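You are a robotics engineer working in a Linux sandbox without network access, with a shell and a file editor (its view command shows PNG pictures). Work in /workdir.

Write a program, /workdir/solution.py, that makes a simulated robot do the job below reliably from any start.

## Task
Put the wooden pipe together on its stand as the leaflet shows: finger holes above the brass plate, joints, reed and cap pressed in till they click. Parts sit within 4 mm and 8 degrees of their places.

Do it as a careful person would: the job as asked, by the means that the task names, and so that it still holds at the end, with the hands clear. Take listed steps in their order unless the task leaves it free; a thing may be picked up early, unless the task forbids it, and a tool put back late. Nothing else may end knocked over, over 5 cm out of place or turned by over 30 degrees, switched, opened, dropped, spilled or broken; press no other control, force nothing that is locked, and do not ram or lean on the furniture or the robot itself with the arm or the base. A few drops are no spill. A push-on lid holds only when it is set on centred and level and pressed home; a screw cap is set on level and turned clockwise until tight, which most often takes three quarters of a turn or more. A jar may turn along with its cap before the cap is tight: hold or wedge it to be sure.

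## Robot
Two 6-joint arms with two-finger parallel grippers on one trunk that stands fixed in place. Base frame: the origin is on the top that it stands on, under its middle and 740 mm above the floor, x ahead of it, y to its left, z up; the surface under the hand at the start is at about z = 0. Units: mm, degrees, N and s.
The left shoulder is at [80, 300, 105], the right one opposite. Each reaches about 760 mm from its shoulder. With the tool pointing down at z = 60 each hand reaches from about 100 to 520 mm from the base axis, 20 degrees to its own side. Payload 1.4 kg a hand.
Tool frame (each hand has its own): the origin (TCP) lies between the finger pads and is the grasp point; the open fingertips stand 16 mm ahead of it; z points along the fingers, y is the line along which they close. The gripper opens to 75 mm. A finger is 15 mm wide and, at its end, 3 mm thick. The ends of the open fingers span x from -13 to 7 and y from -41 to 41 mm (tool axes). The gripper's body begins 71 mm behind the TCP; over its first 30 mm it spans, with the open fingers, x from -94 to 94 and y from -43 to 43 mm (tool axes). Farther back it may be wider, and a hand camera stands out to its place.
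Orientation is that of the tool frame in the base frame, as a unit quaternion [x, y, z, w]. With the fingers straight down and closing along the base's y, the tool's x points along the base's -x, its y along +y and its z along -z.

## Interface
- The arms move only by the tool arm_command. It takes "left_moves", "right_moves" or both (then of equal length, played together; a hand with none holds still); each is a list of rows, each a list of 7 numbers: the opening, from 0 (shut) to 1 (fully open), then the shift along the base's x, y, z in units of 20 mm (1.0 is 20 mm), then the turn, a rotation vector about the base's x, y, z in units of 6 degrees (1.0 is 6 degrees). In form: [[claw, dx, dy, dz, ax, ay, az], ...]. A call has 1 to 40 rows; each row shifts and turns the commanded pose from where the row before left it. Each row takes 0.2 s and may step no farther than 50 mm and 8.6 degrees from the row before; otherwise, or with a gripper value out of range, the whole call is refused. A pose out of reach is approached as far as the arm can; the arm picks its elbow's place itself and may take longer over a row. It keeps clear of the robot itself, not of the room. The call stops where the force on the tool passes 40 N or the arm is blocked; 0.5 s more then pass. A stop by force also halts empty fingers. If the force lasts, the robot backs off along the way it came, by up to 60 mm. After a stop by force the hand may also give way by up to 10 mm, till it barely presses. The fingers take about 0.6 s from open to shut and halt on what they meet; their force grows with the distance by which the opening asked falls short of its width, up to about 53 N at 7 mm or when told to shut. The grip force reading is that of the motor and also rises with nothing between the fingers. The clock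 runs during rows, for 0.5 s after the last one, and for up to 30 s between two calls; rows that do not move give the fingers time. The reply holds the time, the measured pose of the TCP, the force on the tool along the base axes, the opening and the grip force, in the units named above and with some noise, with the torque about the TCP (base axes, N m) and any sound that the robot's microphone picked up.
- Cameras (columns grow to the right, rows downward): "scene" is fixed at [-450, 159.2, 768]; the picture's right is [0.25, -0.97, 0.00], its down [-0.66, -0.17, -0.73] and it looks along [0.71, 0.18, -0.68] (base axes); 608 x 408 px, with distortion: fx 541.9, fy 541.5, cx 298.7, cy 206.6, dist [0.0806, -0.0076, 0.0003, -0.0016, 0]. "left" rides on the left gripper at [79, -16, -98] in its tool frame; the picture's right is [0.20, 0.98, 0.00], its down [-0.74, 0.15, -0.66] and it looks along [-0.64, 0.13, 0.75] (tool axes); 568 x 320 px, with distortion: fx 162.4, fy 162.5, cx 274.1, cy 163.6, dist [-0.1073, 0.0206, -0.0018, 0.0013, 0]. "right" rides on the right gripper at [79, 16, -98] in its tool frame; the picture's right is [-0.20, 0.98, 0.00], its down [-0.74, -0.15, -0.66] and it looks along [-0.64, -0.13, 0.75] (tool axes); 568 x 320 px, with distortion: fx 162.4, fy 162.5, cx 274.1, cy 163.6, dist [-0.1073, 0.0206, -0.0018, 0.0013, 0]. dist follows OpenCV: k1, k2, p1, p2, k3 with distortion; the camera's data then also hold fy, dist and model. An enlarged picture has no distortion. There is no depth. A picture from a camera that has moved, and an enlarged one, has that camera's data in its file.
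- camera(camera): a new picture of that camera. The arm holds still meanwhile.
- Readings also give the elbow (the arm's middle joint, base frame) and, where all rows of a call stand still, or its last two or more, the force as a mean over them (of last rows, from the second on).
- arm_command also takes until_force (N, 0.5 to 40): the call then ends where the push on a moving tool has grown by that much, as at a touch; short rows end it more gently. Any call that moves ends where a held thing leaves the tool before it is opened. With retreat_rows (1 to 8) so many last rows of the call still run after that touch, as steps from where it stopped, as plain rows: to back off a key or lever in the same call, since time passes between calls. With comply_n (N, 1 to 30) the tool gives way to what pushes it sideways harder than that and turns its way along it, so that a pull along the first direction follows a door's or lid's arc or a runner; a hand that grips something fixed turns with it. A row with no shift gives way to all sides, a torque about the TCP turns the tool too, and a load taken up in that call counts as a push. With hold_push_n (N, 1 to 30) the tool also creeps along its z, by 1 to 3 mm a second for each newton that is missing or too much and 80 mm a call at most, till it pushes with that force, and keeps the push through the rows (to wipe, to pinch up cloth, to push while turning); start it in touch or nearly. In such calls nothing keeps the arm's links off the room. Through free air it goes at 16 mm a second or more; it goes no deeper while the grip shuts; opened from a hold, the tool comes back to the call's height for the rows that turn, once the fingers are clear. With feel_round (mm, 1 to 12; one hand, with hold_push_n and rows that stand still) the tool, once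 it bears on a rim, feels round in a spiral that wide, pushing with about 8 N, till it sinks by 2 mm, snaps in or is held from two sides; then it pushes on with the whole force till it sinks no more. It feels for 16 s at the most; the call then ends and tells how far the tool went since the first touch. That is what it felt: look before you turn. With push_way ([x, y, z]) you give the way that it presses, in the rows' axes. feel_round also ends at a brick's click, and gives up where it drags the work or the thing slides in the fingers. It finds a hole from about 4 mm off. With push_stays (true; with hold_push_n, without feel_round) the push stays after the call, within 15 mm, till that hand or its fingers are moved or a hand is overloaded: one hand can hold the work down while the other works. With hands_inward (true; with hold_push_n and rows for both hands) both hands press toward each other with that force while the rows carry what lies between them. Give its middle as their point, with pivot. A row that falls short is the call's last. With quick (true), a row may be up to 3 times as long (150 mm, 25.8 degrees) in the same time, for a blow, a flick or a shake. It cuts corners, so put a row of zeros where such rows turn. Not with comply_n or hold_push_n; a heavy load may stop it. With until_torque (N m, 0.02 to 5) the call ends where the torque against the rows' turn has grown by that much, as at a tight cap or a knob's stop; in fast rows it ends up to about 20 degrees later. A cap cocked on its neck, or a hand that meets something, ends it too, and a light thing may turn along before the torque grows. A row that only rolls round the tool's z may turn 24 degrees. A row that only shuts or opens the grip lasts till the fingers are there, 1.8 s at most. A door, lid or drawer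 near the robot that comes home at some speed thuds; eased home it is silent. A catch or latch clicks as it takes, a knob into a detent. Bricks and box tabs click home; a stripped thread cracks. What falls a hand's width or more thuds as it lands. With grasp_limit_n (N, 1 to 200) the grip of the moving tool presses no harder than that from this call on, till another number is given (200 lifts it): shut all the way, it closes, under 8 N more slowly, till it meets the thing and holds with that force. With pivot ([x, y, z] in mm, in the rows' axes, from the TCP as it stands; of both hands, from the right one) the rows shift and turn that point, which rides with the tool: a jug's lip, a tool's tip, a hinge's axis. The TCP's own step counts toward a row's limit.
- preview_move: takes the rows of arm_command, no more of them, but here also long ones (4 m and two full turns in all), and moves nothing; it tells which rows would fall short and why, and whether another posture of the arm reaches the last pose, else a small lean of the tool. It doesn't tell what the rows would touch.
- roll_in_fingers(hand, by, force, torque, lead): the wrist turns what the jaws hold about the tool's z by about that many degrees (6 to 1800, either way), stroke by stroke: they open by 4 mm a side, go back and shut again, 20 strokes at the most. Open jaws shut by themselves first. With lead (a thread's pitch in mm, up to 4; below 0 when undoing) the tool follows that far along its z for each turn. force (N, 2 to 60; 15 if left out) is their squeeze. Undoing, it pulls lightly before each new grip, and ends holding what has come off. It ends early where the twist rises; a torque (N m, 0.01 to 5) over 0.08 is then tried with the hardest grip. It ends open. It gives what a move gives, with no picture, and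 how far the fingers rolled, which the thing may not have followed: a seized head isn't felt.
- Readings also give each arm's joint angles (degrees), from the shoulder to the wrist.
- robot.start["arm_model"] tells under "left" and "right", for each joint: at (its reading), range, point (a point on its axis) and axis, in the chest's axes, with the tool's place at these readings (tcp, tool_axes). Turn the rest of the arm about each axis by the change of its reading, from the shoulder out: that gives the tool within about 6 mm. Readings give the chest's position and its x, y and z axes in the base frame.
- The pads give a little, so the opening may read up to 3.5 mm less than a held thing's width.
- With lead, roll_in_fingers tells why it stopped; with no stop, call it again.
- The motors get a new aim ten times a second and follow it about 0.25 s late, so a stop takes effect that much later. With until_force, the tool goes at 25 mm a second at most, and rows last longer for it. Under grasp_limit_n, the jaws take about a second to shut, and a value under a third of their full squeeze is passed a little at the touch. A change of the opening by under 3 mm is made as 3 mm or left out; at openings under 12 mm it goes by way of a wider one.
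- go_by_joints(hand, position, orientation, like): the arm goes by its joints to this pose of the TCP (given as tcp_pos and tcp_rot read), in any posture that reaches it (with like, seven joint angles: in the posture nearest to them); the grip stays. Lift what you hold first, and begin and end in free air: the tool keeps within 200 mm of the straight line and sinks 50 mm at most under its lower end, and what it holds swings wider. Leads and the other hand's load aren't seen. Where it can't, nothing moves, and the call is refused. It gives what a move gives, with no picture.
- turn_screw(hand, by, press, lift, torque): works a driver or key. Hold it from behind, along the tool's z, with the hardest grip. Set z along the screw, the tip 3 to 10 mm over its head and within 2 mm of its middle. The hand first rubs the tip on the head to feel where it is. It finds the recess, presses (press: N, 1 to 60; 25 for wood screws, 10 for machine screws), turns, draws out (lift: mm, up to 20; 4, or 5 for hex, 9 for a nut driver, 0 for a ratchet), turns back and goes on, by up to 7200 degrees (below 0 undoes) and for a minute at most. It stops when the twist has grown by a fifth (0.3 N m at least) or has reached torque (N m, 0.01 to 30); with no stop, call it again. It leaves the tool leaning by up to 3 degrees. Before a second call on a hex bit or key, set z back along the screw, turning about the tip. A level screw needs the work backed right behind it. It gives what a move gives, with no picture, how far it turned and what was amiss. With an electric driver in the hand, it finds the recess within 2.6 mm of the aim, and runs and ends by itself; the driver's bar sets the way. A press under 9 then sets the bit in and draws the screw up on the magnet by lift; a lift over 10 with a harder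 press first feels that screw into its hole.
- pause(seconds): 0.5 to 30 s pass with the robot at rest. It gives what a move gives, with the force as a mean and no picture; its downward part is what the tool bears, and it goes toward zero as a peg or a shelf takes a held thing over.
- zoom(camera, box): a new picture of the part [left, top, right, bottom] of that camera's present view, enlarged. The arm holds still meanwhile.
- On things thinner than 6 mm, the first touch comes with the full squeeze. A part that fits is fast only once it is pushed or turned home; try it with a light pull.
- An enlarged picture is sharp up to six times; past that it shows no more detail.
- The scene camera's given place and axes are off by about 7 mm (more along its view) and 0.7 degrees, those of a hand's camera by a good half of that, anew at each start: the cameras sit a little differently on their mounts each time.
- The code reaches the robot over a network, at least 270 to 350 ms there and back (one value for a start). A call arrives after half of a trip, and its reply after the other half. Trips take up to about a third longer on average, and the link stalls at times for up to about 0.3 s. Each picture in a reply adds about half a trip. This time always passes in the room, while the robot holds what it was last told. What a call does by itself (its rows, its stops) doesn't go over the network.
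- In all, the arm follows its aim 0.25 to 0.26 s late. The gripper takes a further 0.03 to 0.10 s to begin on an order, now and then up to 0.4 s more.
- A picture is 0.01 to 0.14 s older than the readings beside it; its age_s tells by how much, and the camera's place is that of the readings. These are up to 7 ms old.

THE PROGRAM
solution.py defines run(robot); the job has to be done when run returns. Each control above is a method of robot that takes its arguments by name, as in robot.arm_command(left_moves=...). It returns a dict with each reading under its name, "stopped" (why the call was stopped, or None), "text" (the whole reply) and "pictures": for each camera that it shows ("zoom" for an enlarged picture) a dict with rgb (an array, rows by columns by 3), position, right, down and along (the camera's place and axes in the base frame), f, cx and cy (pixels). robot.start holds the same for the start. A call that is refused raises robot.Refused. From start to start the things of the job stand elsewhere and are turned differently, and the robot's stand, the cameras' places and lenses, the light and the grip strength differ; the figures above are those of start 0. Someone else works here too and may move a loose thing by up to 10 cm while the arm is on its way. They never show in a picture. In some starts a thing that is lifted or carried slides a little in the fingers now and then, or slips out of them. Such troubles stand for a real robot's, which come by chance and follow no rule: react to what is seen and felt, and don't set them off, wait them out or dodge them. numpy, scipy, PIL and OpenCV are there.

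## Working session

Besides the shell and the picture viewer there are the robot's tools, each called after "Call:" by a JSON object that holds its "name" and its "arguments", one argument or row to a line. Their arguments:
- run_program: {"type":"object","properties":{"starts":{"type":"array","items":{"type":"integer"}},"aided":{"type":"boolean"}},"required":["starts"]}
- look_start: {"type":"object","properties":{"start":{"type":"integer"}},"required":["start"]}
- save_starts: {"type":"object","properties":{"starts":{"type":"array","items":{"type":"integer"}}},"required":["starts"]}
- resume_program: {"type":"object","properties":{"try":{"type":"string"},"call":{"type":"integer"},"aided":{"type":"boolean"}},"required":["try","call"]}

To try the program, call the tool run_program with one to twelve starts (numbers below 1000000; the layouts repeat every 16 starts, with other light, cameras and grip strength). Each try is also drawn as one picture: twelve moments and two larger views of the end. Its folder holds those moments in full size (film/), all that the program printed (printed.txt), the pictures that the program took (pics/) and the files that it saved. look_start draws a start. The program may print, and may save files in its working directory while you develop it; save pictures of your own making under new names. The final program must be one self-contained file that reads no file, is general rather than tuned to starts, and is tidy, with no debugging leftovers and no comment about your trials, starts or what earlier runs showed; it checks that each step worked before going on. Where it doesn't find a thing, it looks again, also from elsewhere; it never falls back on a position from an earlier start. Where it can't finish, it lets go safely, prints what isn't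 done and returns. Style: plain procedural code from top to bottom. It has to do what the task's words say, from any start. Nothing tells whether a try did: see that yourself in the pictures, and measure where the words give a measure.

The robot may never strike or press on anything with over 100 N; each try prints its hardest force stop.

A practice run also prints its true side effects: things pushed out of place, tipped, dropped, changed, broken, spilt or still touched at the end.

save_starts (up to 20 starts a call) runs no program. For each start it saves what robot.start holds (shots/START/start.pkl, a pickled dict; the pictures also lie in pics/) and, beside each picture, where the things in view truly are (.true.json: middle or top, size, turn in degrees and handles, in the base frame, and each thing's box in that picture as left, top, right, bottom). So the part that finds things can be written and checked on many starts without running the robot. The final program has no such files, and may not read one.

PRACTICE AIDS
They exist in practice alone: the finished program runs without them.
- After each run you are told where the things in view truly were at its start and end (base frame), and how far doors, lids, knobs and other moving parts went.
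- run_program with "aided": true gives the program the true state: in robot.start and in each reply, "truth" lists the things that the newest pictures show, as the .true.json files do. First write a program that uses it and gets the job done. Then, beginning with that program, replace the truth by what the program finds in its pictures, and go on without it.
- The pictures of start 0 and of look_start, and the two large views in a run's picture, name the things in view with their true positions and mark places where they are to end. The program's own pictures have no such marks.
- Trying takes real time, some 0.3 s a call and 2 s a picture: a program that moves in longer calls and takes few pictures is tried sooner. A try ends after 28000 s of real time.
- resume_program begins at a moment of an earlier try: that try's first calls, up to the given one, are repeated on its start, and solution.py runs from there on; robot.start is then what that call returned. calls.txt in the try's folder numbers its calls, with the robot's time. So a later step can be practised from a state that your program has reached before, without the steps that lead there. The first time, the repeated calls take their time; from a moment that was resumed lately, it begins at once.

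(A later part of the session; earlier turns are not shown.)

View /workdir/tmp/m.png

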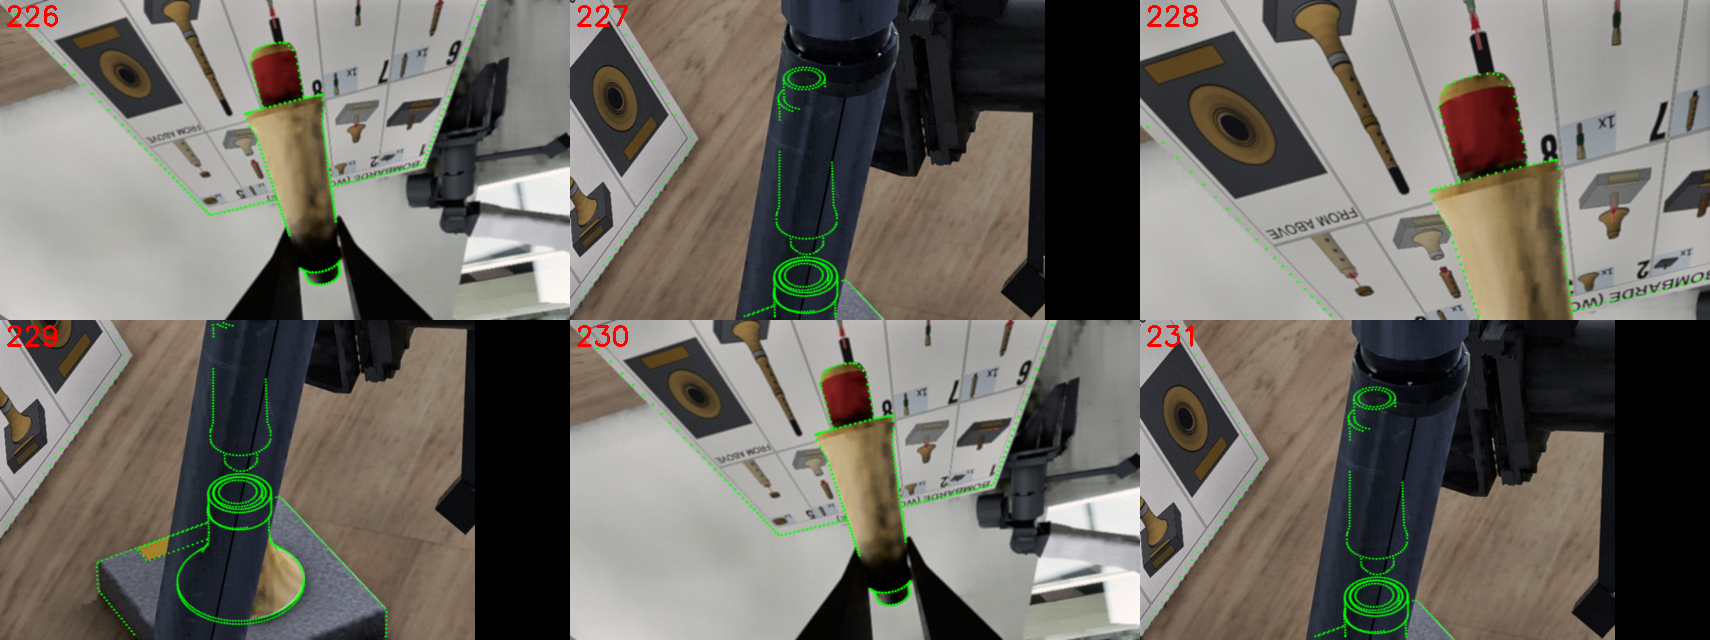

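```bash
cd /workdir && cat src/c_arm.py src/j_look.py | grep -v '^$' | cut -c1-160
```

```text
# ---------------------------------------------------------------- the arm
# Joints: yaw, shoulder, elbow, wrist pitch, wrist swing, roll.
LINKS = [((0, 0, 0), Z), ((20, 0, 0), Y), ((0, 0, 264), Y), ((-60, 0, 245), Y), ((-0.7, 0, 73.7), X), ((0, 0, 0), Z)]
HAND = (44.5, 0, 166.6)
LOW = np.array([-148, -88, 2, -88, -88, -118])
HIGH = np.array([148, 118, 175, 88, 88, 118])
# Degrees per N m by which a joint trails its aim, and by which it bends unseen by the readings.
GIVE = np.array([0.19, 0.19, 0.155, 5.2, 5.2, 5.2])
FLEX = np.array([0.05, 0.05, 0.105, 0.22, 0.5, 0.5])
# What is calibrated, with what to expect of it: joint offsets (6), shoulder gain and
# sag of three joints (4), then twists of the arm's base, the hand camera and the scene camera.
ERRORS, ERROR_SPREAD = np.array([
    (0, 0.7), (0.3, 0.6), (-0.9, 0.9), (0, 3), (0, 2), (0, 2.6), (0.45, 0.25), (0.18, 0.1), (0.17, 0.12), (0.58, 0.15),
    (0, 10), (0, 4), (-2.5, 3.5), (-0.2, 0.35), (-0.75, 0.4), (0, 0.05),
    *[(0, 3.5)] * 3, *[(0, 0.35)] * 3, *[(0, 7)] * 3, *[(0, 0.6)] * 3]).T
BENDS, BASE, MOUNT, SCENE = slice(0, 10), slice(10, 16), slice(16, 22), slice(22, 28)
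def frames(joints, base):
    """The frames of the six links and of the tool."""
    out = [base]
    for j, (offset, axis) in enumerate(LINKS):
        out.append(out[-1] @ shift(*offset) @ turn(axis, joints[..., j]))
    return np.stack(out[1:] + [out[-1] @ shift(*HAND)], -3)
def solve_joints(tool, base):
    """Joint angles that give a tool pose; nan where it is too far away."""
    wrist = inverse(base) @ tool @ inverse(shift(*HAND))
    yaw = bearing(wrist[..., :3, 3])
    wrist = shift(-20, 0, 0) @ turn(Z, -yaw) @ wrist
    pitch = np.degrees(np.arctan2(wrist[..., 0, 2], wrist[..., 2, 2])) % 360
    swing = -np.degrees(np.arcsin(np.clip(wrist[..., 1, 2], -1, 1)))
    roll = bearing((turn(X, -swing) @ turn(Y, -pitch) @ wrist)[..., 0])
    reach = wrist[..., :3, 3] - turn(Y, pitch)[..., :3, :3] @ LINKS[4][0]
    upper, fore = LINKS[2][0][2], np.hypot(60, 245)
    cosine = ((reach ** 2).sum(-1) - upper ** 2 - fore ** 2) / (2 * upper * fore)
    bend = np.arccos(np.where(np.abs(cosine) < 1, cosine, np.nan))
    shoulder = np.degrees(np.arctan2(reach[..., 0], reach[..., 2])
                          - np.arctan2(fore * np.sin(bend), upper + fore * np.cos(bend)))
    elbow = np.degrees(bend + np.arctan2(60, 245))
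    return np.stack([yaw, shoulder, elbow, pitch - shoulder - elbow, swing, roll], -1)
def leeway(joints):
    """Degrees to the nearest joint limit."""
    return np.nan_to_num(np.minimum(joints - LOW, HIGH - joints).min(-1), nan=-99)
def wrist_radius(joints):
    """The wrist's distance from the arm's upright axis. Near that axis the readings are poor."""
    return np.linalg.norm(frames(joints, np.eye(4))[..., 4, :2, 3], axis=-1)
def joint_twists(chain, point):
    """How a degree of each joint moves the hand about a point (one column for each joint)."""
    axes = np.stack([chain[..., j, :3, axis] for j, (_, axis) in enumerate(LINKS)], -2)
    arms = point[..., None, :] - chain[..., :6, :3, 3]
    return flip(np.concatenate([np.radians(np.cross(axes, arms)), axes], -1))
def bend_terms(joints):
    """Maps the calibration's first ten values to the error of each joint."""
    chain = frames(joints, np.eye(4))
    elbow, wrist, swing = (chain[..., j, :3, 3] for j in (2, 3, 4))
    weights = [(1.0, (elbow + wrist) / 2), (0.45, (wrist + swing) / 2), (0.9, swing + 50 * chain[..., 5, :3, 2])]
    terms = np.zeros(joints.shape + (10,)) + np.eye(6, 10)
    terms[..., 1, 6] = np.radians(joints[..., 1] + 10)
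    for k, j in enumerate((2, 3, 4)):
        moment = sum(np.cross(at - chain[..., j, :3, 3], -mass * UP) for mass, at in weights[k:])
        terms[..., j, 7 + k] = (moment * chain[..., j, :3, LINKS[j][1]]).sum(-1) / 100
    return terms
def true_frames(w, joints):
    return frames(joints + bend_terms(joints) @ w.errors[BENDS], moved(w.base, w.errors[BASE]))
def true_tool(w, joints):
    return true_frames(w, joints)[..., -1, :, :]
def joints_for(w, tool):
    """The joint readings at which the tool truly has this pose."""
    true = joints = solve_joints(tool, moved(w.base, w.errors[BASE]))
    for _ in range(2):
        joints = true - bend_terms(joints) @ w.errors[BENDS]
    return joints
def aim(azimuth, tilt):
    """The tool leaning from straight down toward an azimuth, with the fingers closing level."""
    return turn(Z, azimuth) @ turn(Y, 180 - tilt)
def beads(start, end, count):
    return np.linspace(start, end, count)
# The robot as balls (x, y, z, radius): one finger when shut, the gripper, and the links.
FINGER = np.concatenate([beads((7 - r, r, z, r), (x + r, r, z, r), count) for x, z, r, count in (
    (-9, 13.5, 2.5, 3), (-12, 8, 3, 3), (-17, 1, 4, 3), (-23, -8, 5.5, 3), (-33, -19, 7.5, 3),
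    (-46, -32, 10.5, 3), (-66, -45, 14, 3), (-96, -62, 18, 4))])
GRIPPER = np.r_[
    np.c_[patch([-80, -46, -12], [-24, 24], -90), np.full(6, 22)],
    beads((-44.5, 0, -110, 34), (-44.5, 0, -170, 38), 3), beads((0, 0, -120, 8), (60, 0, -108, 8), 5)]
FOREARM = np.r_[beads((0, 0, 0, 48), (-60, 0, 60, 40), 2), beads((-60, 0, 105, 32), (-60, 0, 245, 38), 4)]
UPPER_ARM = beads((0, 0, 0, 45), (0, 0, 220, 38), 6)
WRIST = np.array([(0, 0, 35, 38), (0, 0, 74, 42), (-35, 0, 74, 40)])
def placed(T, balls):
    centres = carry(T, balls[:, :3])
    return np.concatenate([centres, np.broadcast_to(balls[:, 3:], centres.shape[:-1] + (1,))], -1)
def finger_balls(opening):
    finger = FINGER + [0, opening / 2, 0, 0]
    return np.r_[finger, finger * [1, -1, 1, 1]]
def body_balls(w, chain):
    """Gripper, camera, wrist, forearm and upper arm."""
    gripper = np.r_[GRIPPER, [[*w.mount[:3, 3] + [6, 0, -7], 21]]]
    parts = ((6, gripper), (3, WRIST), (2, FOREARM), (1, UPPER_ARM))
    return np.concatenate([placed(chain[..., j, :, :], balls) for j, balls in parts], -2)
# ---------------------------------------------------------------- looking
ON_TABLE = (60, 60, 0.3, 0.4, 0.4, 30)
FALLEN = (60, 60, 2, 5, 5, 30)
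IN_HAND = (3, 0.4, 3, 1, 5, 1)
ON_PIPE = (3, 3, 3, 2, 2, 5)
WIDE_VIEW = np.array([[-1.1, -1.05, 1], [1.1, -1.05, 1], [-1.1, 0.1, 1], [1.1, 0.1, 1]])
def picture(w, points=None, camera=None):
    """An enlarged picture round some points, by default from the hand and of the table before it."""
    camera = camera or w.hand
    lens = w.lenses[camera]
    size = np.array(lens["rgb"].shape[1::-1], float)
    if points is None and camera == "scene":
        box = [0, 0, *size]
    else:
        rays = WIDE_VIEW if points is None else carry(inverse(camera_of(w, w.joints, camera != "scene")), points)
        rays = np.clip(rays[:, :2] / np.maximum(rays[:, 2:], 1), -1.5, 1.5)
        square = (rays ** 2).sum(1, keepdims=True)
        uv = rays * (1 + square * (lens["dist"][0] + square * lens["dist"][1])) * lens["f"] + [lens["cx"], lens["cy"]]
        half = size / 2 * np.clip(((np.ptp(uv, axis=0) + 12 * (points is not None)) / size).max(), 1 / 6, 0.75)
        centre = np.clip((uv.min(0) + uv.max(0)) / 2, half, size - half)
        box = [*(centre - half), *(centre + half)]
    reply = w.robot.zoom(camera=camera, box=[round(float(v), 1) for v in box])
    return read_picture(w, reply["pictures"]["zoom"], camera != "scene")
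def corners_of(w, name, border=0):
    corners = carry(place_of(w, name), SHAPES[name].corners)
    return corners + border * unit(corners - corners.mean(0))
def middle_of(w, name):
    return carry(place_of(w, name), [SHAPES[name].middle])[0]
def record(w, name, fit):
    fit.spot = w.things[name]
    spot_of(w, name).views += 1
    w.sightings.append(fit)
def refind(w, pic, name, expected, spread):
    """Fits a thing whose place in the picture is unsure, from where its colours fit best; or None."""
    guesses = moved(expected, w.random.multivariate_normal(np.zeros(6), 2 * spread, 2000))
    best = np.argsort(-colour_match(pic, name, guesses))[:6]
    fit = max((fit_outline(w, pic, name, guess, spread, farthest=12) for guess in guesses[best]), key=quality)
    return fit if quality(fit) > 1 and fit.share > 0.5 and colour_match(pic, name, fit.seen) > 0.3 else None
def observe(w, pic):
    """Refines the estimate with the known things that show, and gives their names."""
    seen = []
    for name in 2 * sorted(w.things, key=lambda name: (name == "leaflet", name != "stand", -SHAPES[name].size)):
        expected, spread = expect(w, pic, spot_of(w, name))
        points, _, share = shown_edges(w, pic, name, expected)
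        if name in seen or share < 0.25 or SHAPES[name].size * pic.focal < 12 * np.linalg.norm(expected[:3, 3]):
            continue
        if swim(pic, expected, spread, carry(expected, points).mean(0)) < (35 if name == "leaflet" else 14):
            fit = fit_outline(w, pic, name, expected, spread)
        else:
            fit = refind(w, pic, name, expected, spread) if name not in ("leaflet", "rack") else None
        if quality(fit) > 0.8:
            record(w, name, fit)
            seen.append(name)
            adjust(w)
    return seen
def best_of(fits, least):
    fits = [fit for fit in fits if fit and fit.colour > 0.2 and fit.merit > least]
    return max(fits, key=lambda fit: fit.merit, default=None)
def leaning(name):
    """Ways in which a part may lean on something or lie across it."""
    tilted = turn(Y, np.arange(22, 160, 27))
    return shift(0, 0, 8 - carry(tilted, SHAPES[name].corners)[..., 2].min(1)) @ tilted
def discover(w, pic, names, askew=False):
    """Notes those of the named things that are found in a picture. What was handled may have fallen anywhere."""
    centre, radius = (w.base[:3, 3], 640) if pic.by_hand else (np.array([300, 0, 0]), 750)
    for name in sorted(set(names) - set(w.things), key=lambda name: -SHAPES[name].size):
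        fallen = name in w.handled and name in STEPS
        rests = SHAPES[name].rests[name in RACKED:None if fallen else 1]
        fits = [seek(w, pic, name, rests, centre, radius)]
        for under in set(TOPS) & set(w.things):
            raised = [shift(0, 0, TOPS[under]) @ rest for rest in rests if fallen]
            if under == "rack" and name in RACKED:
                raised.append(SHAPES[name].rests[0])
            fits.append(seek(w, pic, name, raised, middle_of(w, under), 70, [under]))
        for f in filter(None, fits): dbg('seek', name, f.merit, f.score, f.grain, f.colour, f.share, f.pose)  #DEV
        fit = best_of(fits, 1.15 if name in RACKED else 1.3)
        if askew and fallen and not fit:
            fits = [seek(w, pic, name, leaning(name), centre, radius, [*TOPS, "leaflet"], askew=True)]
            for f in filter(None, fits): dbg('askew', name, f.merit, f.score, f.grain, f.colour, f.share, f.pose)  #DEV
            fit = best_of(fits, 1.6 if SHAPES[name].size > 40 else 1.75)
        if fit:
            note(w, name, fit.pose, FALLEN if fallen else ON_TABLE)
            record(w, name, fit)
            adjust(w)
def in_view(w, joints, target):
    """Whether neither a thing nor the arm itself stands between the hand's camera and a point."""
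    line = np.c_[np.linspace(camera_of(w, joints)[:3, 3], target, 16)[:-1], np.full(15, 12)]
    apart = np.linalg.norm(line[:, :3] - target, axis=1) > 70
    gaps = np.r_[room_about(w, line[apart]), room_from_arm(true_frames(w, joints[None]), line[None])[0]]
    return (gaps > 0).all()
def go_look(w, target, distance, merit):
    """Brings the hand's camera about that far from a point, to the best place by merit(joints, camera)."""
    count, draw = 4000, w.random.uniform
    azimuth = bearing(target - w.base[:3, 3]) + draw(-110, 110, count)
    tools = aim(azimuth, draw(0, 80, count)) @ turn(Z, draw(-70, 70, count))
    rays = unit(np.c_[draw(-0.7, 0.7, count), draw(-0.65, -0.3, count), np.ones(count)])
    tools[:, :3, 3] = target - carry(tools @ w.mount, (rays * distance * draw(0.9, 1.3, (count, 1)))[:, None])[:, 0]
    joints = joints_for(w, tools)
    joints = joints[(leeway(joints) > 5) & (wrist_radius(joints) > 85) & (np.abs(joints[:, 0]) < 115)]
    if not len(joints):
        return False
    score = merit(joints, camera_of(w, joints)[:, :3, 3]) - 0.002 * np.abs(joints - w.joints).sum(1)
    order, tries = np.argsort(-score), 0
    for part in np.array_split(order, len(order) // 100 + 1):
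        for k in part[np.minimum(*clearance(w, joints[part], w.opening)) > w.margin + 3]:
            if in_view(w, joints[k], target):
                if travel(w, joints[k]):
                    return True
                tries += 1
                if tries > 4:
                    return False
    return False
def news(w, name):
    """Merit of a view: how unsure the thing's pose in it is."""
    spot = spot_of(w, name)
    def merit(joints, _):
        by_errors, by_pose = predict(w, joints, True, spot.pose, False)[1:]
        by_errors = by_errors - by_pose @ spot.coupling
        weight = np.diag([3, 3, 1, 2, 2, 2])
        return np.linalg.slogdet(np.eye(6) + weight @ by_errors @ w.spread @ flip(by_errors) @ weight)[1] / 2
    return merit
def from_side(target, azimuth, elevation):
    """Merit of a view: how near it is to a direction."""
    wish = (turn(Z, azimuth) @ turn(Y, -elevation))[:3, 0]
    return lambda _, eyes: 4 * unit(eyes - target) @ wish
def search(w, names, centre, width, views):
    """Looks over the table, most of all within width of centre, till the named things are found."""
    cells = patch(*(np.arange(c - 620, c + 621, 40) for c in w.base[:2, 3]), 0)
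    distance = np.linalg.norm(cells[:, :2] - w.base[:2, 3], axis=1)
    clear = room_about(w, np.c_[cells, np.zeros(len(cells))], SHAPES) > 0
    cells = cells[(distance < 620) & (distance > 70) & (cells[:, 0] > -90) & clear]
    need = 1 / (1 + (np.linalg.norm(cells[:, :2] - centre[:2], axis=1) / width) ** 4)
    nearby = np.linalg.norm(cells[:, None] - cells, axis=2) < 110
    for view in range(views):
        missing = set(names) - set(w.things)
        if not missing:
            break
        k = np.argmax(nearby @ need)
        target = middle_of(w, "rack") if "rack" in w.things and missing <= set(RACKED) - w.handled else cells[k]
        need[nearby[k]] *= 0.7
        if go_look(w, target, 280, from_side(target, w.random.uniform(0, 360), 75)):
            pic = picture(w)
            observe(w, pic)
            discover(w, pic, missing, askew=view > 2)
            at = carry(inverse(camera_of(w, pic.joints)), cells)
            shown = within(pic, pixels(pic, at), 15) * sample(free_pixels(w, pic), pixels(pic, at))
            need *= 1 - 0.85 * shown * (np.linalg.norm(at, axis=1) < 430)
    return set(names) <= set(w.things)
def calibrate(w):
    """Looks at the stand from postures that tell most about the arm; false if it too often fails to show."""
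    pics = []
    for _ in range(12):
        if len(pics) < 8 and go_look(w, middle_of(w, "stand"), 260, news(w, "stand")):
            pic = picture(w)
            if "stand" in observe(w, pic):
                pics.append(pic)
            discover(w, pic, SHAPES)
    choose_twin(w, "stand", pics)
    return len(pics) > 5
```

```bash
cd /workdir && awk '$1>=356 && $1<=1195' runs/030_start75/trace.txt | grep -v -E "recheck|travel|go_look|-> |holes|lower|miss|seek|inspect|bear" | cut -c1-170 | head -150
```

```text
 356  530.8   on pipe narrow ferrule [ 1.1  0.0 -0.7] tilt 0.15
 356  530.8 CHECKPOINT 356 fit_part
 356  530.8 fit_part(slim joint)
 356  530.8   turn_aside(arr(23,))
 356  530.8   fetch(slim joint)
 356  530.8     locate(slim joint)
 362  541.3     measure_facing([slim joint])
 366  544.6       yaws [-85.4 -86.0] stand -48.34
 366  544.6     plan slim joint -1.05 pick -0.43 put -0.61 spin 55 az 55 tilt 60.00 roll 0 h [74 -2  7  0] feasible 487 199
 366  544.6     take(slim joint,T[-4.1 -5.8 75.8])
 374  557.6       gripped 22.20 [ 0.2 -0.1  0.6  0.2 -0.1 -0.1]
 374  557.6     bring(slim joint,<ns>)
 380  565.0       insert(slim joint,-47.95)
 380  565.0         line_up(slim joint,-47.95,113.00)
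 402  591.2         eased [-0.3 -1.1 -2.2  0.4  0.1  0.2] F [-1.3  1.8 -0.6]
 402  591.2         inserted slim joint 98.58 [0.0 0.0]
 402  591.2       leave_on_pipe(slim joint)
 414  611.3   on pipe slim joint [-2.0 -0.2 10.6] tilt 2.06
 414  611.3   CHECKPOINT 414 face
 414  611.3   face(slim joint)
 414  611.3     measure_facing([thick joint,slim joint])
 426  620.3       yaws [-46.6 -47.9] [] stand -48.33
 426  620.3     facing error 100
 426  620.3     stroke(slim joint,100)
 426  620.3       stroke 40 0.28 az 35 tilt 67.50
 426  620.3       take(slim joint,T[-5.9 -4.1 74.8])
 436  637.4         gripped 22.20 [ 0.2 -0.3  0.4  0.1 -0.1 -0.5]
 441  644.6       turned [ 1.0 -0.5 -2.8 -0.2 -0.4  0.1] F [-0.5 -1.3  2.8]
 443  648.5     measure_facing([thick joint,slim joint])
 459  663.6       yaws [-47.7 -46.9] [-6.3 -7.0] stand -48.28
 459  663.6     facing error -40.66
 459  663.6     stroke(slim joint,-40.66)
 459  663.6       stroke -40.00 1.68 az 25 tilt 60.00
 459  663.6       take(slim joint,T[-6.4 -3.0 75.8])
 471  680.0         gripped 22.70 [ 0.5 -0.6  0.5  0.0 -0.2 -0.3]
 474  685.2       turned [ 0.3 -1.4 -0.5  0.3 -0.4 -0.2] F [-1.2  1.0  2.3]
 475  686.4       TEXT heard: thud
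 476  688.8     measure_facing([thick joint,slim joint])
 489  701.1       yaws [-47.2 -47.5] [] stand -48.28
 489  701.1     facing error 100
 489  701.1     stroke(slim joint,100)
 489  701.1       stroke 50 0.35 az 25 tilt 60.00
 489  701.1       take(slim joint,T[-6.4 -3.0 75.8])
 493  710.8     measure_facing([thick joint,slim joint])
 513  739.5       yaws [-47.3 -47.3] [] stand -48.29
 513  739.5     facing error 100
 513  739.5     stroke(slim joint,100)
 513  739.5       stroke 50 0.34 az 25 tilt 60.00
 513  739.5       take(slim joint,T[-6.4 -3.0 75.8])
 517  748.9     measure_facing([thick joint,slim joint])
 537  775.6       yaws [-47.4 -46.9] [] stand -48.27
 537  775.6     facing error 100
 537  775.6     stroke(slim joint,100)
 537  775.6       stroke 40 0.04 az 35 tilt 60.00
 537  775.6       take(slim joint,T[-5.8 -4.1 75.8])
 542  786.5     measure_facing([thick joint,slim joint])
 563  816.2       yaws [-46.8 -47.3] [] stand -48.29
 563  816.2     facing error 100
 563  816.2     stroke(slim joint,100)
 563  816.2       stroke 40 0.04 az 35 tilt 60.00
 563  816.2       take(slim joint,T[-5.8 -4.1 75.8])
 568  826.1     measure_facing([thick joint,slim joint])
 589  854.9       yaws [-46.6 -47.2] [] stand -48.29
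 589  854.9     facing error 100
 589  854.9     stroke(slim joint,100)
 589  854.9       stroke 40 0.04 az 35 tilt 60.00
 589  854.9       take(slim joint,T[-5.8 -4.1 75.8])
 594  865.8     measure_facing([thick joint,slim joint])
 615  893.4       yaws [-46.4 -47.5] [] stand -48.30
 615  893.4     facing error 100
 615  893.4     stroke(slim joint,100)
 615  893.4       stroke 40 0.04 az 35 tilt 60.00
 615  893.4       take(slim joint,T[-5.8 -4.1 75.8])
 620  902.9     measure_facing([thick joint,slim joint])
 641  930.5       yaws [-46.5 -46.9] [] stand -48.31
 641  930.5     facing error 100
 641  930.5     stroke(slim joint,100)
 641  930.5       stroke 40 0.04 az 35 tilt 60.00
 641  930.5       take(slim joint,T[-5.8 -4.1 75.8])
 646  941.4     measure_facing([thick joint,slim joint])
 667  969.0       yaws [-46.8 -47.2] [] stand -48.31
 667  969.0     facing error 100
 667  969.0     stroke(slim joint,100)
 667  969.0       stroke 40 0.03 az 35 tilt 60.00
 667  969.0       take(slim joint,T[-5.8 -4.1 75.8])
 682  995.8   forget(slim joint)
 682  995.8   fetch(slim joint)
 682  995.8     locate(slim joint)
 691 1007.2       forget(slim joint)
 691 1007.2       locate(rack)
 697 1015.4       search({..},[ 308.3 -289.2  183.6],120,14)
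 709 1047.0         askew slim joint 1.04 0.41 0.34 0.42 0.73 T[ 468.8 -227.2  104.9]
 712 1057.4         askew slim joint 1.19 0.59 0.60 0.00 0.73 T[ 548.9 -225.2    6.6]
 715 1067.7         askew slim joint 0.96 0.42 0.41 0.18 0.73 T[ 473.5 -226.9  110.9]
 718 1073.2         askew slim joint 0.98 0.57 0.33 0.11 0.61 T[ 234.4 -246.3   30.5]
 730 1098.7       forget(slim joint)
 730 1098.7       search({..},[ 308.3 -289.2  183.6],120,14)
 742 1124.1         askew slim joint 1.17 0.60 0.39 0.25 1.00 T[ 221.8 -262.9   30.7]
 745 1131.1         askew slim joint 1.19 0.55 0.39 0.35 0.75 T[ 232.7 -252.3   22.6]
 748 1136.7         askew slim joint 0.89 0.42 0.21 0.37 0.61 T[ 447.7 -435.5   82.2]
 751 1143.3         askew slim joint 1.10 0.56 0.30 0.33 0.67 T[ 260.6 -271.9   34.1]
 754 1151.0         askew slim joint 1.12 0.55 0.54 0.05 0.70 T[ 500.6 -217.5   14.2]
 757 1156.1         askew slim joint 1.15 0.53 0.38 0.35 0.63 T[ 386.1 -448.3   78.9]
 760 1161.7         askew slim joint 1.37 0.57 0.64 0.23 0.77 T[ 455.2 -265.0  107.8]
 769 1175.5     plan slim joint -1.76 pick -0.92 put -0.84 spin 12.10 az 65 tilt 75.00 roll 0 h [74 -2  7  0] feasible 5 200
 769 1175.5     take(slim joint,T[-7.1 -1.5 73.9])
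 777 1189.3       gripped 22.20 [ 0.5  0.1  0.1 -0.3 -0.0 -0.1]
 777 1189.3     bring(slim joint,<ns>)
 782 1195.8         TEXT stopped in row 7 (right hand): the held thing left the tool; the commanded pose is now the measured one
 782 1195.8       forget(slim joint)
 783 1197.2     locate(slim joint)
 783 1197.2       locate(rack)
 789 1210.3       search({..},[ 156.2 -147.6  -20.4],120,14)
 798 1224.5     plan slim joint -1.58 pick -0.57 put -1.01 spin 0.01 az 35 tilt 82.50 roll 0 h [74 -2  7  0] feasible 94 200
 798 1224.5     take(slim joint,T[-7.2 -0.0 72.9])
 807 1237.1       gripped 22.20 [ 0.1 -0.1 -0.3 -0.2 -0.0 -0.2]
 807 1237.1     bring(slim joint,<ns>)
 814 1247.0       insert(slim joint,-12.03)
 814 1247.0         line_up(slim joint,-12.03,113.00)
 824 1260.2         eased [ 0.2 -0.0 -0.1  0.0  0.3 -0.2] F [-0.1 -0.1  1.1]
 824 1260.2         inserted slim joint 103.69 [0.0 0.0]
 825 1261.7         line_up(slim joint,-12.03,113.00)
 837 1275.8         eased [-0.7 -0.1  0.6 -0.2  0.1  0.0] F [ 1.0 -0.1 -0.3]
 837 1275.8         inserted slim joint 104.65 [0.0 0.0]
 838 1277.3         line_up(slim joint,-12.03,113.00)
 852 1294.4         eased [-0.1 -1.5 -0.7  0.1 -0.2 -0.2] F [ 0.2 -0.5 -1.0]
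 852 1294.4         inserted slim joint 98.61 [1.2 0.0]
 852 1294.4       leave_on_pipe(slim joint)
 861 1309.0   on pipe slim joint [-1.8  0.1 12.0] tilt 2.10
 861 1309.0   CHECKPOINT 861 face
 861 1309.0   face(slim joint)
 861 1309.0     measure_facing([thick joint,slim joint])
 877 1324.8       yaws [] [ 178.4 -178.0 -178.3] stand -48.29
 877 1324.8     stroke(thick joint,-100.00)
 877 1324.8       stroke -100.00 1.49 az 105 tilt 60.00
 877 1324.8       take(thick joint,T[ 1.4 -5.1 70.8])
 886 1343.6         gripped 27.30 [-0.3 -0.1  0.2  0.3 -0.0 -0.2]
 889 1352.0       turned [ 0.4  0.5  0.1  0.2 -0.1  0.3] F [-0.1 -1.1 -1.4]
 891 1355.8     measure_facing([thick joint,slim joint])
 903 1366.5       yaws [-147.4 -146.9 -147.2] [] stand -48.30
 903 1366.5     facing error 130.86
 903 1366.5     stroke(slim joint,130.86)
 903 1366.5       stroke 50.00 0.37 az 255 tilt 67.50
 903 1366.5       take(slim joint,T[ 1.9  7.0 74.8])
 913 1382.9         gripped 22.40 [ 0.2 -0.9  0.6 -0.0  0.0 -0.4]
 920 1393.1       turned [ 0.7  1.4  0.3 -0.1 -0.5  0.2] F [-1.3  0.5  3.4]
 922 1397.0     measure_facing([thick joint,slim joint])
 940 1414.2       yaws [-144.3 -145.7] [132.1 129.2] stand -48.28
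 940 1414.2     facing error 84.37
 940 1414.2     stroke(slim joint,84.37)
```

```bash
cd /workdir && for r in runs/030_*; do echo "== $r"; awk '/face\(slim joint\)/{f=1} /take_in_place|fit_part\(reed|fetch\(slim/{f=0} f' $r/trace.txt | grep -E "yaws|turned|stroke\(|heard|facing" | cut -c1-120 | awk '{$2="";print}' | grep -v "facing" | head -24; done 2>&1 | head -150; grep -n "slim joint" src/b_shapes.py
```

```text
== runs/030_start72
499  yaws [27.7 28.2] [32.6 28.6 29.1] stand 28.36
== runs/030_start73
591  yaws [170.5 172.7] [171.6 164.9 171.9 169.4] stand 154.94
== runs/030_start75
426  yaws [-46.6 -47.9] [] stand -48.33
426  stroke(slim joint,100)
441  turned [ 1.0 -0.5 -2.8 -0.2 -0.4 0.1] F [-0.5 -1.3 2.8]
459  yaws [-47.7 -46.9] [-6.3 -7.0] stand -48.28
459  stroke(slim joint,-40.66)
474  turned [ 0.3 -1.4 -0.5 0.3 -0.4 -0.2] F [-1.2 1.0 2.3]
475  TEXT heard: thud
489  yaws [-47.2 -47.5] [] stand -48.28
489  stroke(slim joint,100)
513  yaws [-47.3 -47.3] [] stand -48.29
513  stroke(slim joint,100)
537  yaws [-47.4 -46.9] [] stand -48.27
537  stroke(slim joint,100)
563  yaws [-46.8 -47.3] [] stand -48.29
563  stroke(slim joint,100)
589  yaws [-46.6 -47.2] [] stand -48.29
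589  stroke(slim joint,100)
615  yaws [-46.4 -47.5] [] stand -48.30
615  stroke(slim joint,100)
641  yaws [-46.5 -46.9] [] stand -48.31
641  stroke(slim joint,100)
667  yaws [-46.8 -47.2] [] stand -48.31
667  stroke(slim joint,100)
877  yaws [] [ 178.4 -178.0 -178.3] stand -48.29
== runs/030_start77
454  yaws [-33.5 -38.0 -33.6 -33.7 -38.6] [-33.5 -34.4] stand -32.70
== runs/030_start78
== runs/030_start80
521  yaws [19.3 19.1] [20.5 19.4] stand 39.91
== runs/030_start81
710  yaws [58.9 59.8] [27.2 26.6] stand 90.48
710  stroke(slim joint,32.43)
731  turned [-0.6 1.0 -3.4 0.5 -0.7 0.0] F [ 0.0 -0.2 2.5]
745  yaws [62.7 62.9] [60.9 60.5] stand 90.49
745  stroke(slim joint,2.11)
763  turned [ 0.5 -0.3 -5.0 0.2 -0.3 -0.2] F [0.5 0.2 0.4]
777  yaws [63.2 62.4] [61.7 61.9] stand 90.50
== runs/030_start83
597  yaws [140.2 140.3] [-176.2 -178.1] stand 116.23
597  stroke(slim joint,-42.57)
617  turned [ 0.6 -0.8 -4.6 -0.3 -0.3 -0.2] F [-0.9 0.4 3.0]
631  yaws [138.9 139.0] [140.0 140.0] stand 116.22
== runs/030_start84
398  yaws [-49.3 -49.3] [-49.1 -49.0] stand -48.50
== runs/030_start85
580  yaws [-26.6 -25.5] [-24.0 -24.9] stand -0.55
== runs/030_start86
453  yaws [158.9 159.0] [159.7 159.6] stand 126.81
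== runs/030_start87
114:    "slim joint": shape(
128:RACKED = ("slim joint", "reed")
135:         "slim joint": [(11.4, 34), (11.1, 50), (10.8, 66), (10.5, 81)]}
153:    "slim joint": fitting("thick joint", 89.6, 107, True), "reed": fitting("slim joint", 94, 107, True),
154:    "cap": fitting("slim joint", 95, 137, True)}
158:    "slim joint": hold(23, [42, 58, 74], (-2, 7)), "cap": hold(24, [24, 34], (-2, 8)),
```

```bash
cd /workdir && sed -n 95,159p src/b_shapes.py | cut -c1-200; for r in runs/02[5-7]_*; do awk -v r=$r '/face\(slim joint\)/{f=1} /take_in_place|fit_part\(reed|fetch\(slim|face\(thick/{f=0} f && /yaws|stroke\(slim|heard/ {$2=""; s=s"\n   "$0; if ($0~/stroke/) n++} END{if(n) print r, s}' $r/trace.txt | cut -c1-110 | head -20; done | head -120
```

```text
        [slab(85, 28, 24, 1)],
        [("cherry", patch([-78, -32, 32, 78], [-18, 0, 18], 24))],
        np.r_[frame_of(100, 45, 12), patch([-98, 98], [-12, 12], 24)], [STANDING]),
    "bell": shape(
        [lathe((0, 0), (35.1, 0), (35.1, 2.3), (29.1, 8.9), (22.8, 15.4), (17.4, 26.1), (16.5, 36.3), (16.5, 45.7),
               (16.7, 52), (13.2, 52), (13.2, 64), (10.3, 64), (10.3, 40), (0, 40))],
        [("boxwood", np.r_[ring(22, 8, 6), stem(15, 40, 3)])], np.r_[ring(45, 4), ring(27, 45, 6)],
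        [STANDING, lying(32, 23.1, 109.5)]),
    "wide ferrule": shape(
        [lathe((14.15, 0), (17, 0), (17, 11.8), (14.15, 11.8))],
        [("steel", np.r_[ring(15.5, 11, 8), ring(15.5, 5, 8)])], ring(25, 6), [STANDING, lying(5.9, 17)]),
    "thick joint": shape(
        [lathe((0, 0), (6.25, 0), (8.7, 2.9), (8.7, 17.4), (16, 17.4), (16, 20.8), (14.4, 26.4), (12.95, 86.5),
               (13.55, 95), (10.55, 95), (10.55, 107), (8.2, 107), (8.2, 80), (0, 80))],
        [("boxwood", stem(30, 98, 7)), ("red", stem(7, 9, 1))], sleeve(22, 20, 55, 90),
        [lying(53.5, 15, 91), STANDING]),
    "narrow ferrule": shape(
        [lathe((11.6, 0), (14.5, 0), (14.5, 11.8), (11.6, 11.8))],
        [("brass", np.r_[ring(13, 11, 8), ring(13, 5, 8)])], ring(22, 6), [STANDING, lying(5.9, 14.5)]),
    "slim joint": shape(
        [lathe((0, 0), (4.5, 0), (6.7, 2.9), (6.7, 17.4), (13.5, 17.4), (13.5, 20.8), (12.2, 25.8), (11, 86.3),
               (11.7, 95), (8, 95), (8, 107), (4, 107), (4, 90), (0, 90))],
        [("boxwood", stem(30, 98, 7))], sleeve(20, 40, 65, 90), [shift(0, 0, 7), lying(53.5, 12.7, 91), STANDING]),
    "reed": shape(
        [lathe((0, 0), (2.6, 0), (2.6, 13), (4.75, 13), (4.75, 22.2), (3.2, 26), (0, 26)),
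         block(mirrored((3.8, 0, 26), (0, 2.8, 26), (5.6, 0, 33.8), (0, 1.6, 33.8), (5.9, 0, 43), (0, 0.6, 43)))],
        [("green", stem(17, 21, 2)), ("cane", stem(34, 38, 1))], sleeve(13, 20, 36),
        [shift(0, 0, 11), lying(21.5, 4.8) @ turn(Z, 90)]),
    "cap": shape(
        [lathe((0, 45), (8.4, 45), (8.4, 1.1), (9.3, 0), (12.05, 0), (11.9, 47.5), (8.55, 53), (0, 53))],
        [("black", stem(8, 45))], np.r_[sleeve(20, 10, 43), stem(-14, 67, 2)], [lying(26.5, 12), STANDING]),
}
LEAFLET_BACK = turn(X, 60)[:3, :3] @ -UP
RACKED = ("slim joint", "reed")
TOPS = {"stand": 22, "rack": 24}  # heights of the flat tops on which a part may come to lie
# Turns after which a thing has nearly the same outline.
TWINS = {"stand": turn(Z, np.arange(0, 360, 90)), "reed": turn(Z, np.arange(0, 180, 30)),
         "cap": np.array([STANDING, shift(0, 0, 53) @ turn(X, 180)])}
# Radius and height of each finger hole. They face a joint's -y, as the plate does the stand's.
HOLES = {"thick joint": [(13.85, 40), (13.35, 60), (12.85, 79)],
         "slim joint": [(11.4, 34), (11.1, 50), (10.8, 66), (10.5, 81)]}


def fitting(on, seat, entry, clicks):
    """A part goes on another: it meets it at the height entry and is home at seat."""
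    return SimpleNamespace(on=on, seat=seat, entry=entry, clicks=clicks)


def hold(width, heights, pinch=(-2, 5), squeeze=60, lowest=0):
    """The fingers take a thing at one of the heights, where it has that width, with their point pinch (x, z).
    Where their tips would get under the height lowest, they take it a little higher."""
    ways = np.column_stack(np.broadcast_arrays(heights, *pinch, lowest))
    return SimpleNamespace(width=width, height=heights[0], ways=ways, squeeze=squeeze)


STEPS = {
    "bell": fitting("stand", 24, 69, False), "wide ferrule": fitting("bell", 52, 64, False),
    "thick joint": fitting("bell", 46.6, 64, True), "narrow ferrule": fitting("thick joint", 95, 107, False),
    "slim joint": fitting("thick joint", 89.6, 107, True), "reed": fitting("slim joint", 94, 107, True),
    "cap": fitting("slim joint", 95, 137, True)}
HOLDS = {
    "stand": hold(16.4, [54]), "bell": hold(33, [42]), "wide ferrule": hold(34, [8], (1, 11.5), 30, 2.5),
    "thick joint": hold(27, [42, 56, 70, 82]), "narrow ferrule": hold(29, [8], (1, 11.5), 30, 2.5),
    "slim joint": hold(23, [42, 58, 74], (-2, 7)), "cap": hold(24, [24, 34], (-2, 8)),
    "reed": hold(9.5, [21, 17.5, 17.5, 17.5], ([1, 1, 4.5, -6.5], 12.5), 60, [16.5, 13, 0, 0])}
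runs/026_start49 
   574  yaws [59.3 59.7] [63.4 62.4] stand 88.39
   574  stroke(slim joint,-3.42)
   600  yaws [59.0 58.9] [59.7 58.5] stand 88.40
runs/026_start52 
   451  yaws [-46.0 -47.6] [-50.0 -49.1] stand -47.93
   451  stroke(slim joint,2.73)
   480  yaws [-46.2 -47.2] [-48.3 -47.2] stand -47.93
runs/026_start56 
   500  yaws [27.7 27.0 27.7] [31.5 32.2 32.5] stand 27.81
   500  stroke(slim joint,-4.50)
   519  yaws [26.3 26.5] [27.4 26.0] stand 27.81
runs/026_start57 
   551  yaws [156.6 157.1] [-171.1 -170.9] stand 154.75
   551  stroke(slim joint,-32.14)
   585  yaws [148.1 149.3] [157.4 159.7] stand 154.75
   585  stroke(slim joint,-9.81)
   623  yaws [] [145.5 150.6 145.0] stand 154.74
   623  stroke(slim joint,3.19)
   650  yaws [149.1 147.5] [149.4 150.3] stand 154.75
   700  yaws [149.9 153.4 152.0] [152.9 148.8 153.1] stand 154.73
   746  yaws [150.6 151.8] [152.2 157.6 149.8 146.9] stand 154.73
runs/026_start58 
   528  yaws [41.7 41.5] [-74.7 -74.3] stand 41.89
   528  stroke(slim joint,116.11)
   556  yaws [] [18.2 19.1] stand 41.87
   556  stroke(slim joint,22.96)
   587  yaws [] [42.4 44.2] stand 41.85
runs/027_start62 
   544  yaws [48.3 48.3] [51.6 50.7] stand 93.74
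   544  stroke(slim joint,-2.87)
   574  yaws [45.8 46.2] [48.9 48.5] stand 93.75
   574  stroke(slim joint,-2.69)
   606  yaws [44.5 44.3] [45.0 41.6 43.3] stand 93.73
runs/027_start63 
   601  yaws [3.3 3.6 3.4] [38.2 38.4] stand 4.10
   601  stroke(slim joint,-34.86)
   631  yaws [-6.3 -5.9] [5.1 1.2 1.2 2.7] stand 4.07
   631  stroke(slim joint,-8.02)
   659  yaws [-12.0 -12.4] [-3.5 -4.0] stand 4.06
   659  stroke(slim joint,-8.43)
   680  yaws [-15.6 -15.5] [-12.3 -13.0] stand 4.04
   680  stroke(slim joint,-2.94)
   709  yaws [-17.2 -17.5] [-15.7 -9.2 -15.8 -16.7 -17.4] stand 4.04
runs/027_start69 
   978  yaws [ -9.2 -10.5 -9.6] [] stand 1.08
   978  stroke(slim joint,100)
   1016  yaws [8.5 8.5] [131.6 130.6] stand 1.10
   1016  stroke(slim joint,-122.64)
   1058  yaws [-11.0 -10.8] [98.0] stand 1.10
   1058  stroke(slim joint,-108.87)
   1089  yaws [-19.7 -19.6] [] stand 1.10
   1089  stroke(slim joint,100)
   1129  yaws [1.8 0.2 1.7] [98.3] stand 1.10
   1129  stroke(slim joint,-96.57)
   1158  yaws [-13.3 -13.3] [] stand 1.11
   1158  stroke(slim joint,100)
   1194  yaws [12.6 12.7] [] stand 1.11
   1194  stroke(slim joint,100)
   1228  yaws [43.2 43.8] [139.3 137.8] stand 1.12
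   1228  stroke(slim joint,-95.04)
   1257  yaws [9.6 9.6] [] stand 1.12
   1257  stroke(slim joint,100)
   1298  yaws [26.8 27.0] [129.4 128.5] stand 1.12
runs/027_start71 
   555  yaws [] [52.1 51.0] stand 117.90
   587  yaws [] [144.6 154.6 153.4] stand 117.90
   619  yaws [16.6 16.6] [-111.7 -107.3 -108.7] stand 117.89
   619  stroke(slim joint,125.30)
   647  yaws [22.3 22.6 23.1] [-28.1 -28.9] stand 117.86
   647  stroke(slim joint,51.15)
   670  yaws [24.0 23.3] [23.9 22.4] stand 117.85
   709  yaws [23.3 23.1] [23.7 22.9 23.3] stand 117.83
```

```bash
cd /workdir && grep -h -E "on pipe slim joint|inserted slim" runs/027_*/trace.txt runs/030_*/trace.txt | awk '{$1="";$2="";print}' | head -90 | paste - - - | cut -c1-200
```

```text
  inserted slim joint 99.94 [0.0 0.0]	  on pipe slim joint [ 1.9 2.3 10.8] tilt 1.29	  on pipe slim joint [ 1.1 2.2 -0.3] tilt 1.55
  inserted slim joint 100.15 [0.0 0.0]	  on pipe slim joint [ 3.7 -1.2 10.3] tilt 0.69	  on pipe slim joint [ 2.3 -2.5 -1.0] tilt 1.64
  inserted slim joint 96.95 [0.0 0.0]	  on pipe slim joint [ 1.7 -0.3 6.0] tilt 1.32	  on pipe slim joint [-1.0 -1.2 -0.6] tilt 0.85
  inserted slim joint 99.82 [0.0 0.0]	  on pipe slim joint [-1.6 2.0 12.0] tilt 0.75	  on pipe slim joint [-3.0 -2.3 0.7] tilt 1.81
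  inserted slim joint 100.14 [0.0 0.0]	  on pipe slim joint [ 0.3 0.9 10.2] tilt 1.09	  on pipe slim joint [-2.1 0.2 0.6] tilt 0.81
  inserted slim joint 95.21 [0.0 0.0]	  on pipe slim joint [0.1 2.7 6.4] tilt 1.07	  on pipe slim joint [-0.7 2.2 0.5] tilt 0.21
  inserted slim joint 95.04 [0.0 0.0]	  on pipe slim joint [1.5 3.0 5.0] tilt 0.43	  on pipe slim joint [-2.2 -1.8 -0.7] tilt 0.77
  inserted slim joint 95.53 [0.0 0.0]	  on pipe slim joint [ 2.1 -2.7 6.9] tilt 1.54	  on pipe slim joint [-0.3 1.3 5.1] tilt 0.91
  inserted slim joint 101.27 [0.0 0.0]	  on pipe slim joint [ 1.6 1.3 11.7] tilt 1.19	  on pipe slim joint [-1.6 -0.6 1.3] tilt 1.73
  inserted slim joint 102.06 [0.0 0.0]	  on pipe slim joint [ 1.7 0.7 12.3] tilt 2.31	  on pipe slim joint [-0.2 1.0 4.6] tilt 2.74
  on pipe slim joint [-2.3 0.2 0.4] tilt 1.93	  inserted slim joint 98.32 [0.0 0.0]	  on pipe slim joint [3.2 4.0 9.6] tilt 0.26
  on pipe slim joint [ 0.2 -1.1 1.1] tilt 1.41	  inserted slim joint 100.10 [0.0 0.0]	  on pipe slim joint [ 0.8 1.8 12.0] tilt 2.73
  on pipe slim joint [-1.8 1.5 -0.0] tilt 0.34	  inserted slim joint 98.58 [0.0 0.0]	  on pipe slim joint [-2.0 -0.2 10.6] tilt 2.06
  inserted slim joint 103.69 [0.0 0.0]	  inserted slim joint 104.65 [0.0 0.0]	  inserted slim joint 98.61 [1.2 0.0]
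  on pipe slim joint [-1.8 0.1 12.0] tilt 2.10	  on pipe slim joint [-2.2 0.7 9.3] tilt 8.22	  on pipe slim joint [-2.6 -1.3 8.0] tilt 4.51
  on pipe slim joint [-0.9 -1.9 2.7] tilt 2.66	  inserted slim joint 94.87 [0.0 0.0]	  on pipe slim joint [1.6 0.3 6.0] tilt 1.24
  on pipe slim joint [ 1.9 1.6 -0.3] tilt 0.79	  inserted slim joint 94.71 [0.0 0.0]	  on pipe slim joint [5.0 1.0 5.3] tilt 0.48
  on pipe slim joint [-4.3 -0.1 0.5] tilt 4.58	  inserted slim joint 100.85 [0.0 0.0]	  on pipe slim joint [ 1.4 0.9 12.3] tilt 0.15
  on pipe slim joint [-0.7 -0.2 1.5] tilt 1.56	  inserted slim joint 102.23 [0.0 0.0]	  on pipe slim joint [ 0.7 -0.7 12.5] tilt 1.21
  on pipe slim joint [-0.3 -1.4 0.3] tilt 1.89	  inserted slim joint 95.19 [0.0 0.0]	  on pipe slim joint [0.8 1.4 5.8] tilt 2.36
  on pipe slim joint [-0.1 -0.9 0.9] tilt 1.48	  inserted slim joint 96.87 [0.0 0.0]	  on pipe slim joint [-1.3 0.0 6.7] tilt 3.10
  on pipe slim joint [ 0.4 -0.0 1.1] tilt 2.66	  inserted slim joint 101.85 [0.0 0.0]	  on pipe slim joint [-0.4 0.1 12.5] tilt 2.43
  on pipe slim joint [-3.2 -2.5 0.4] tilt 3.96	  inserted slim joint 101.74 [0.0 0.0]	
```

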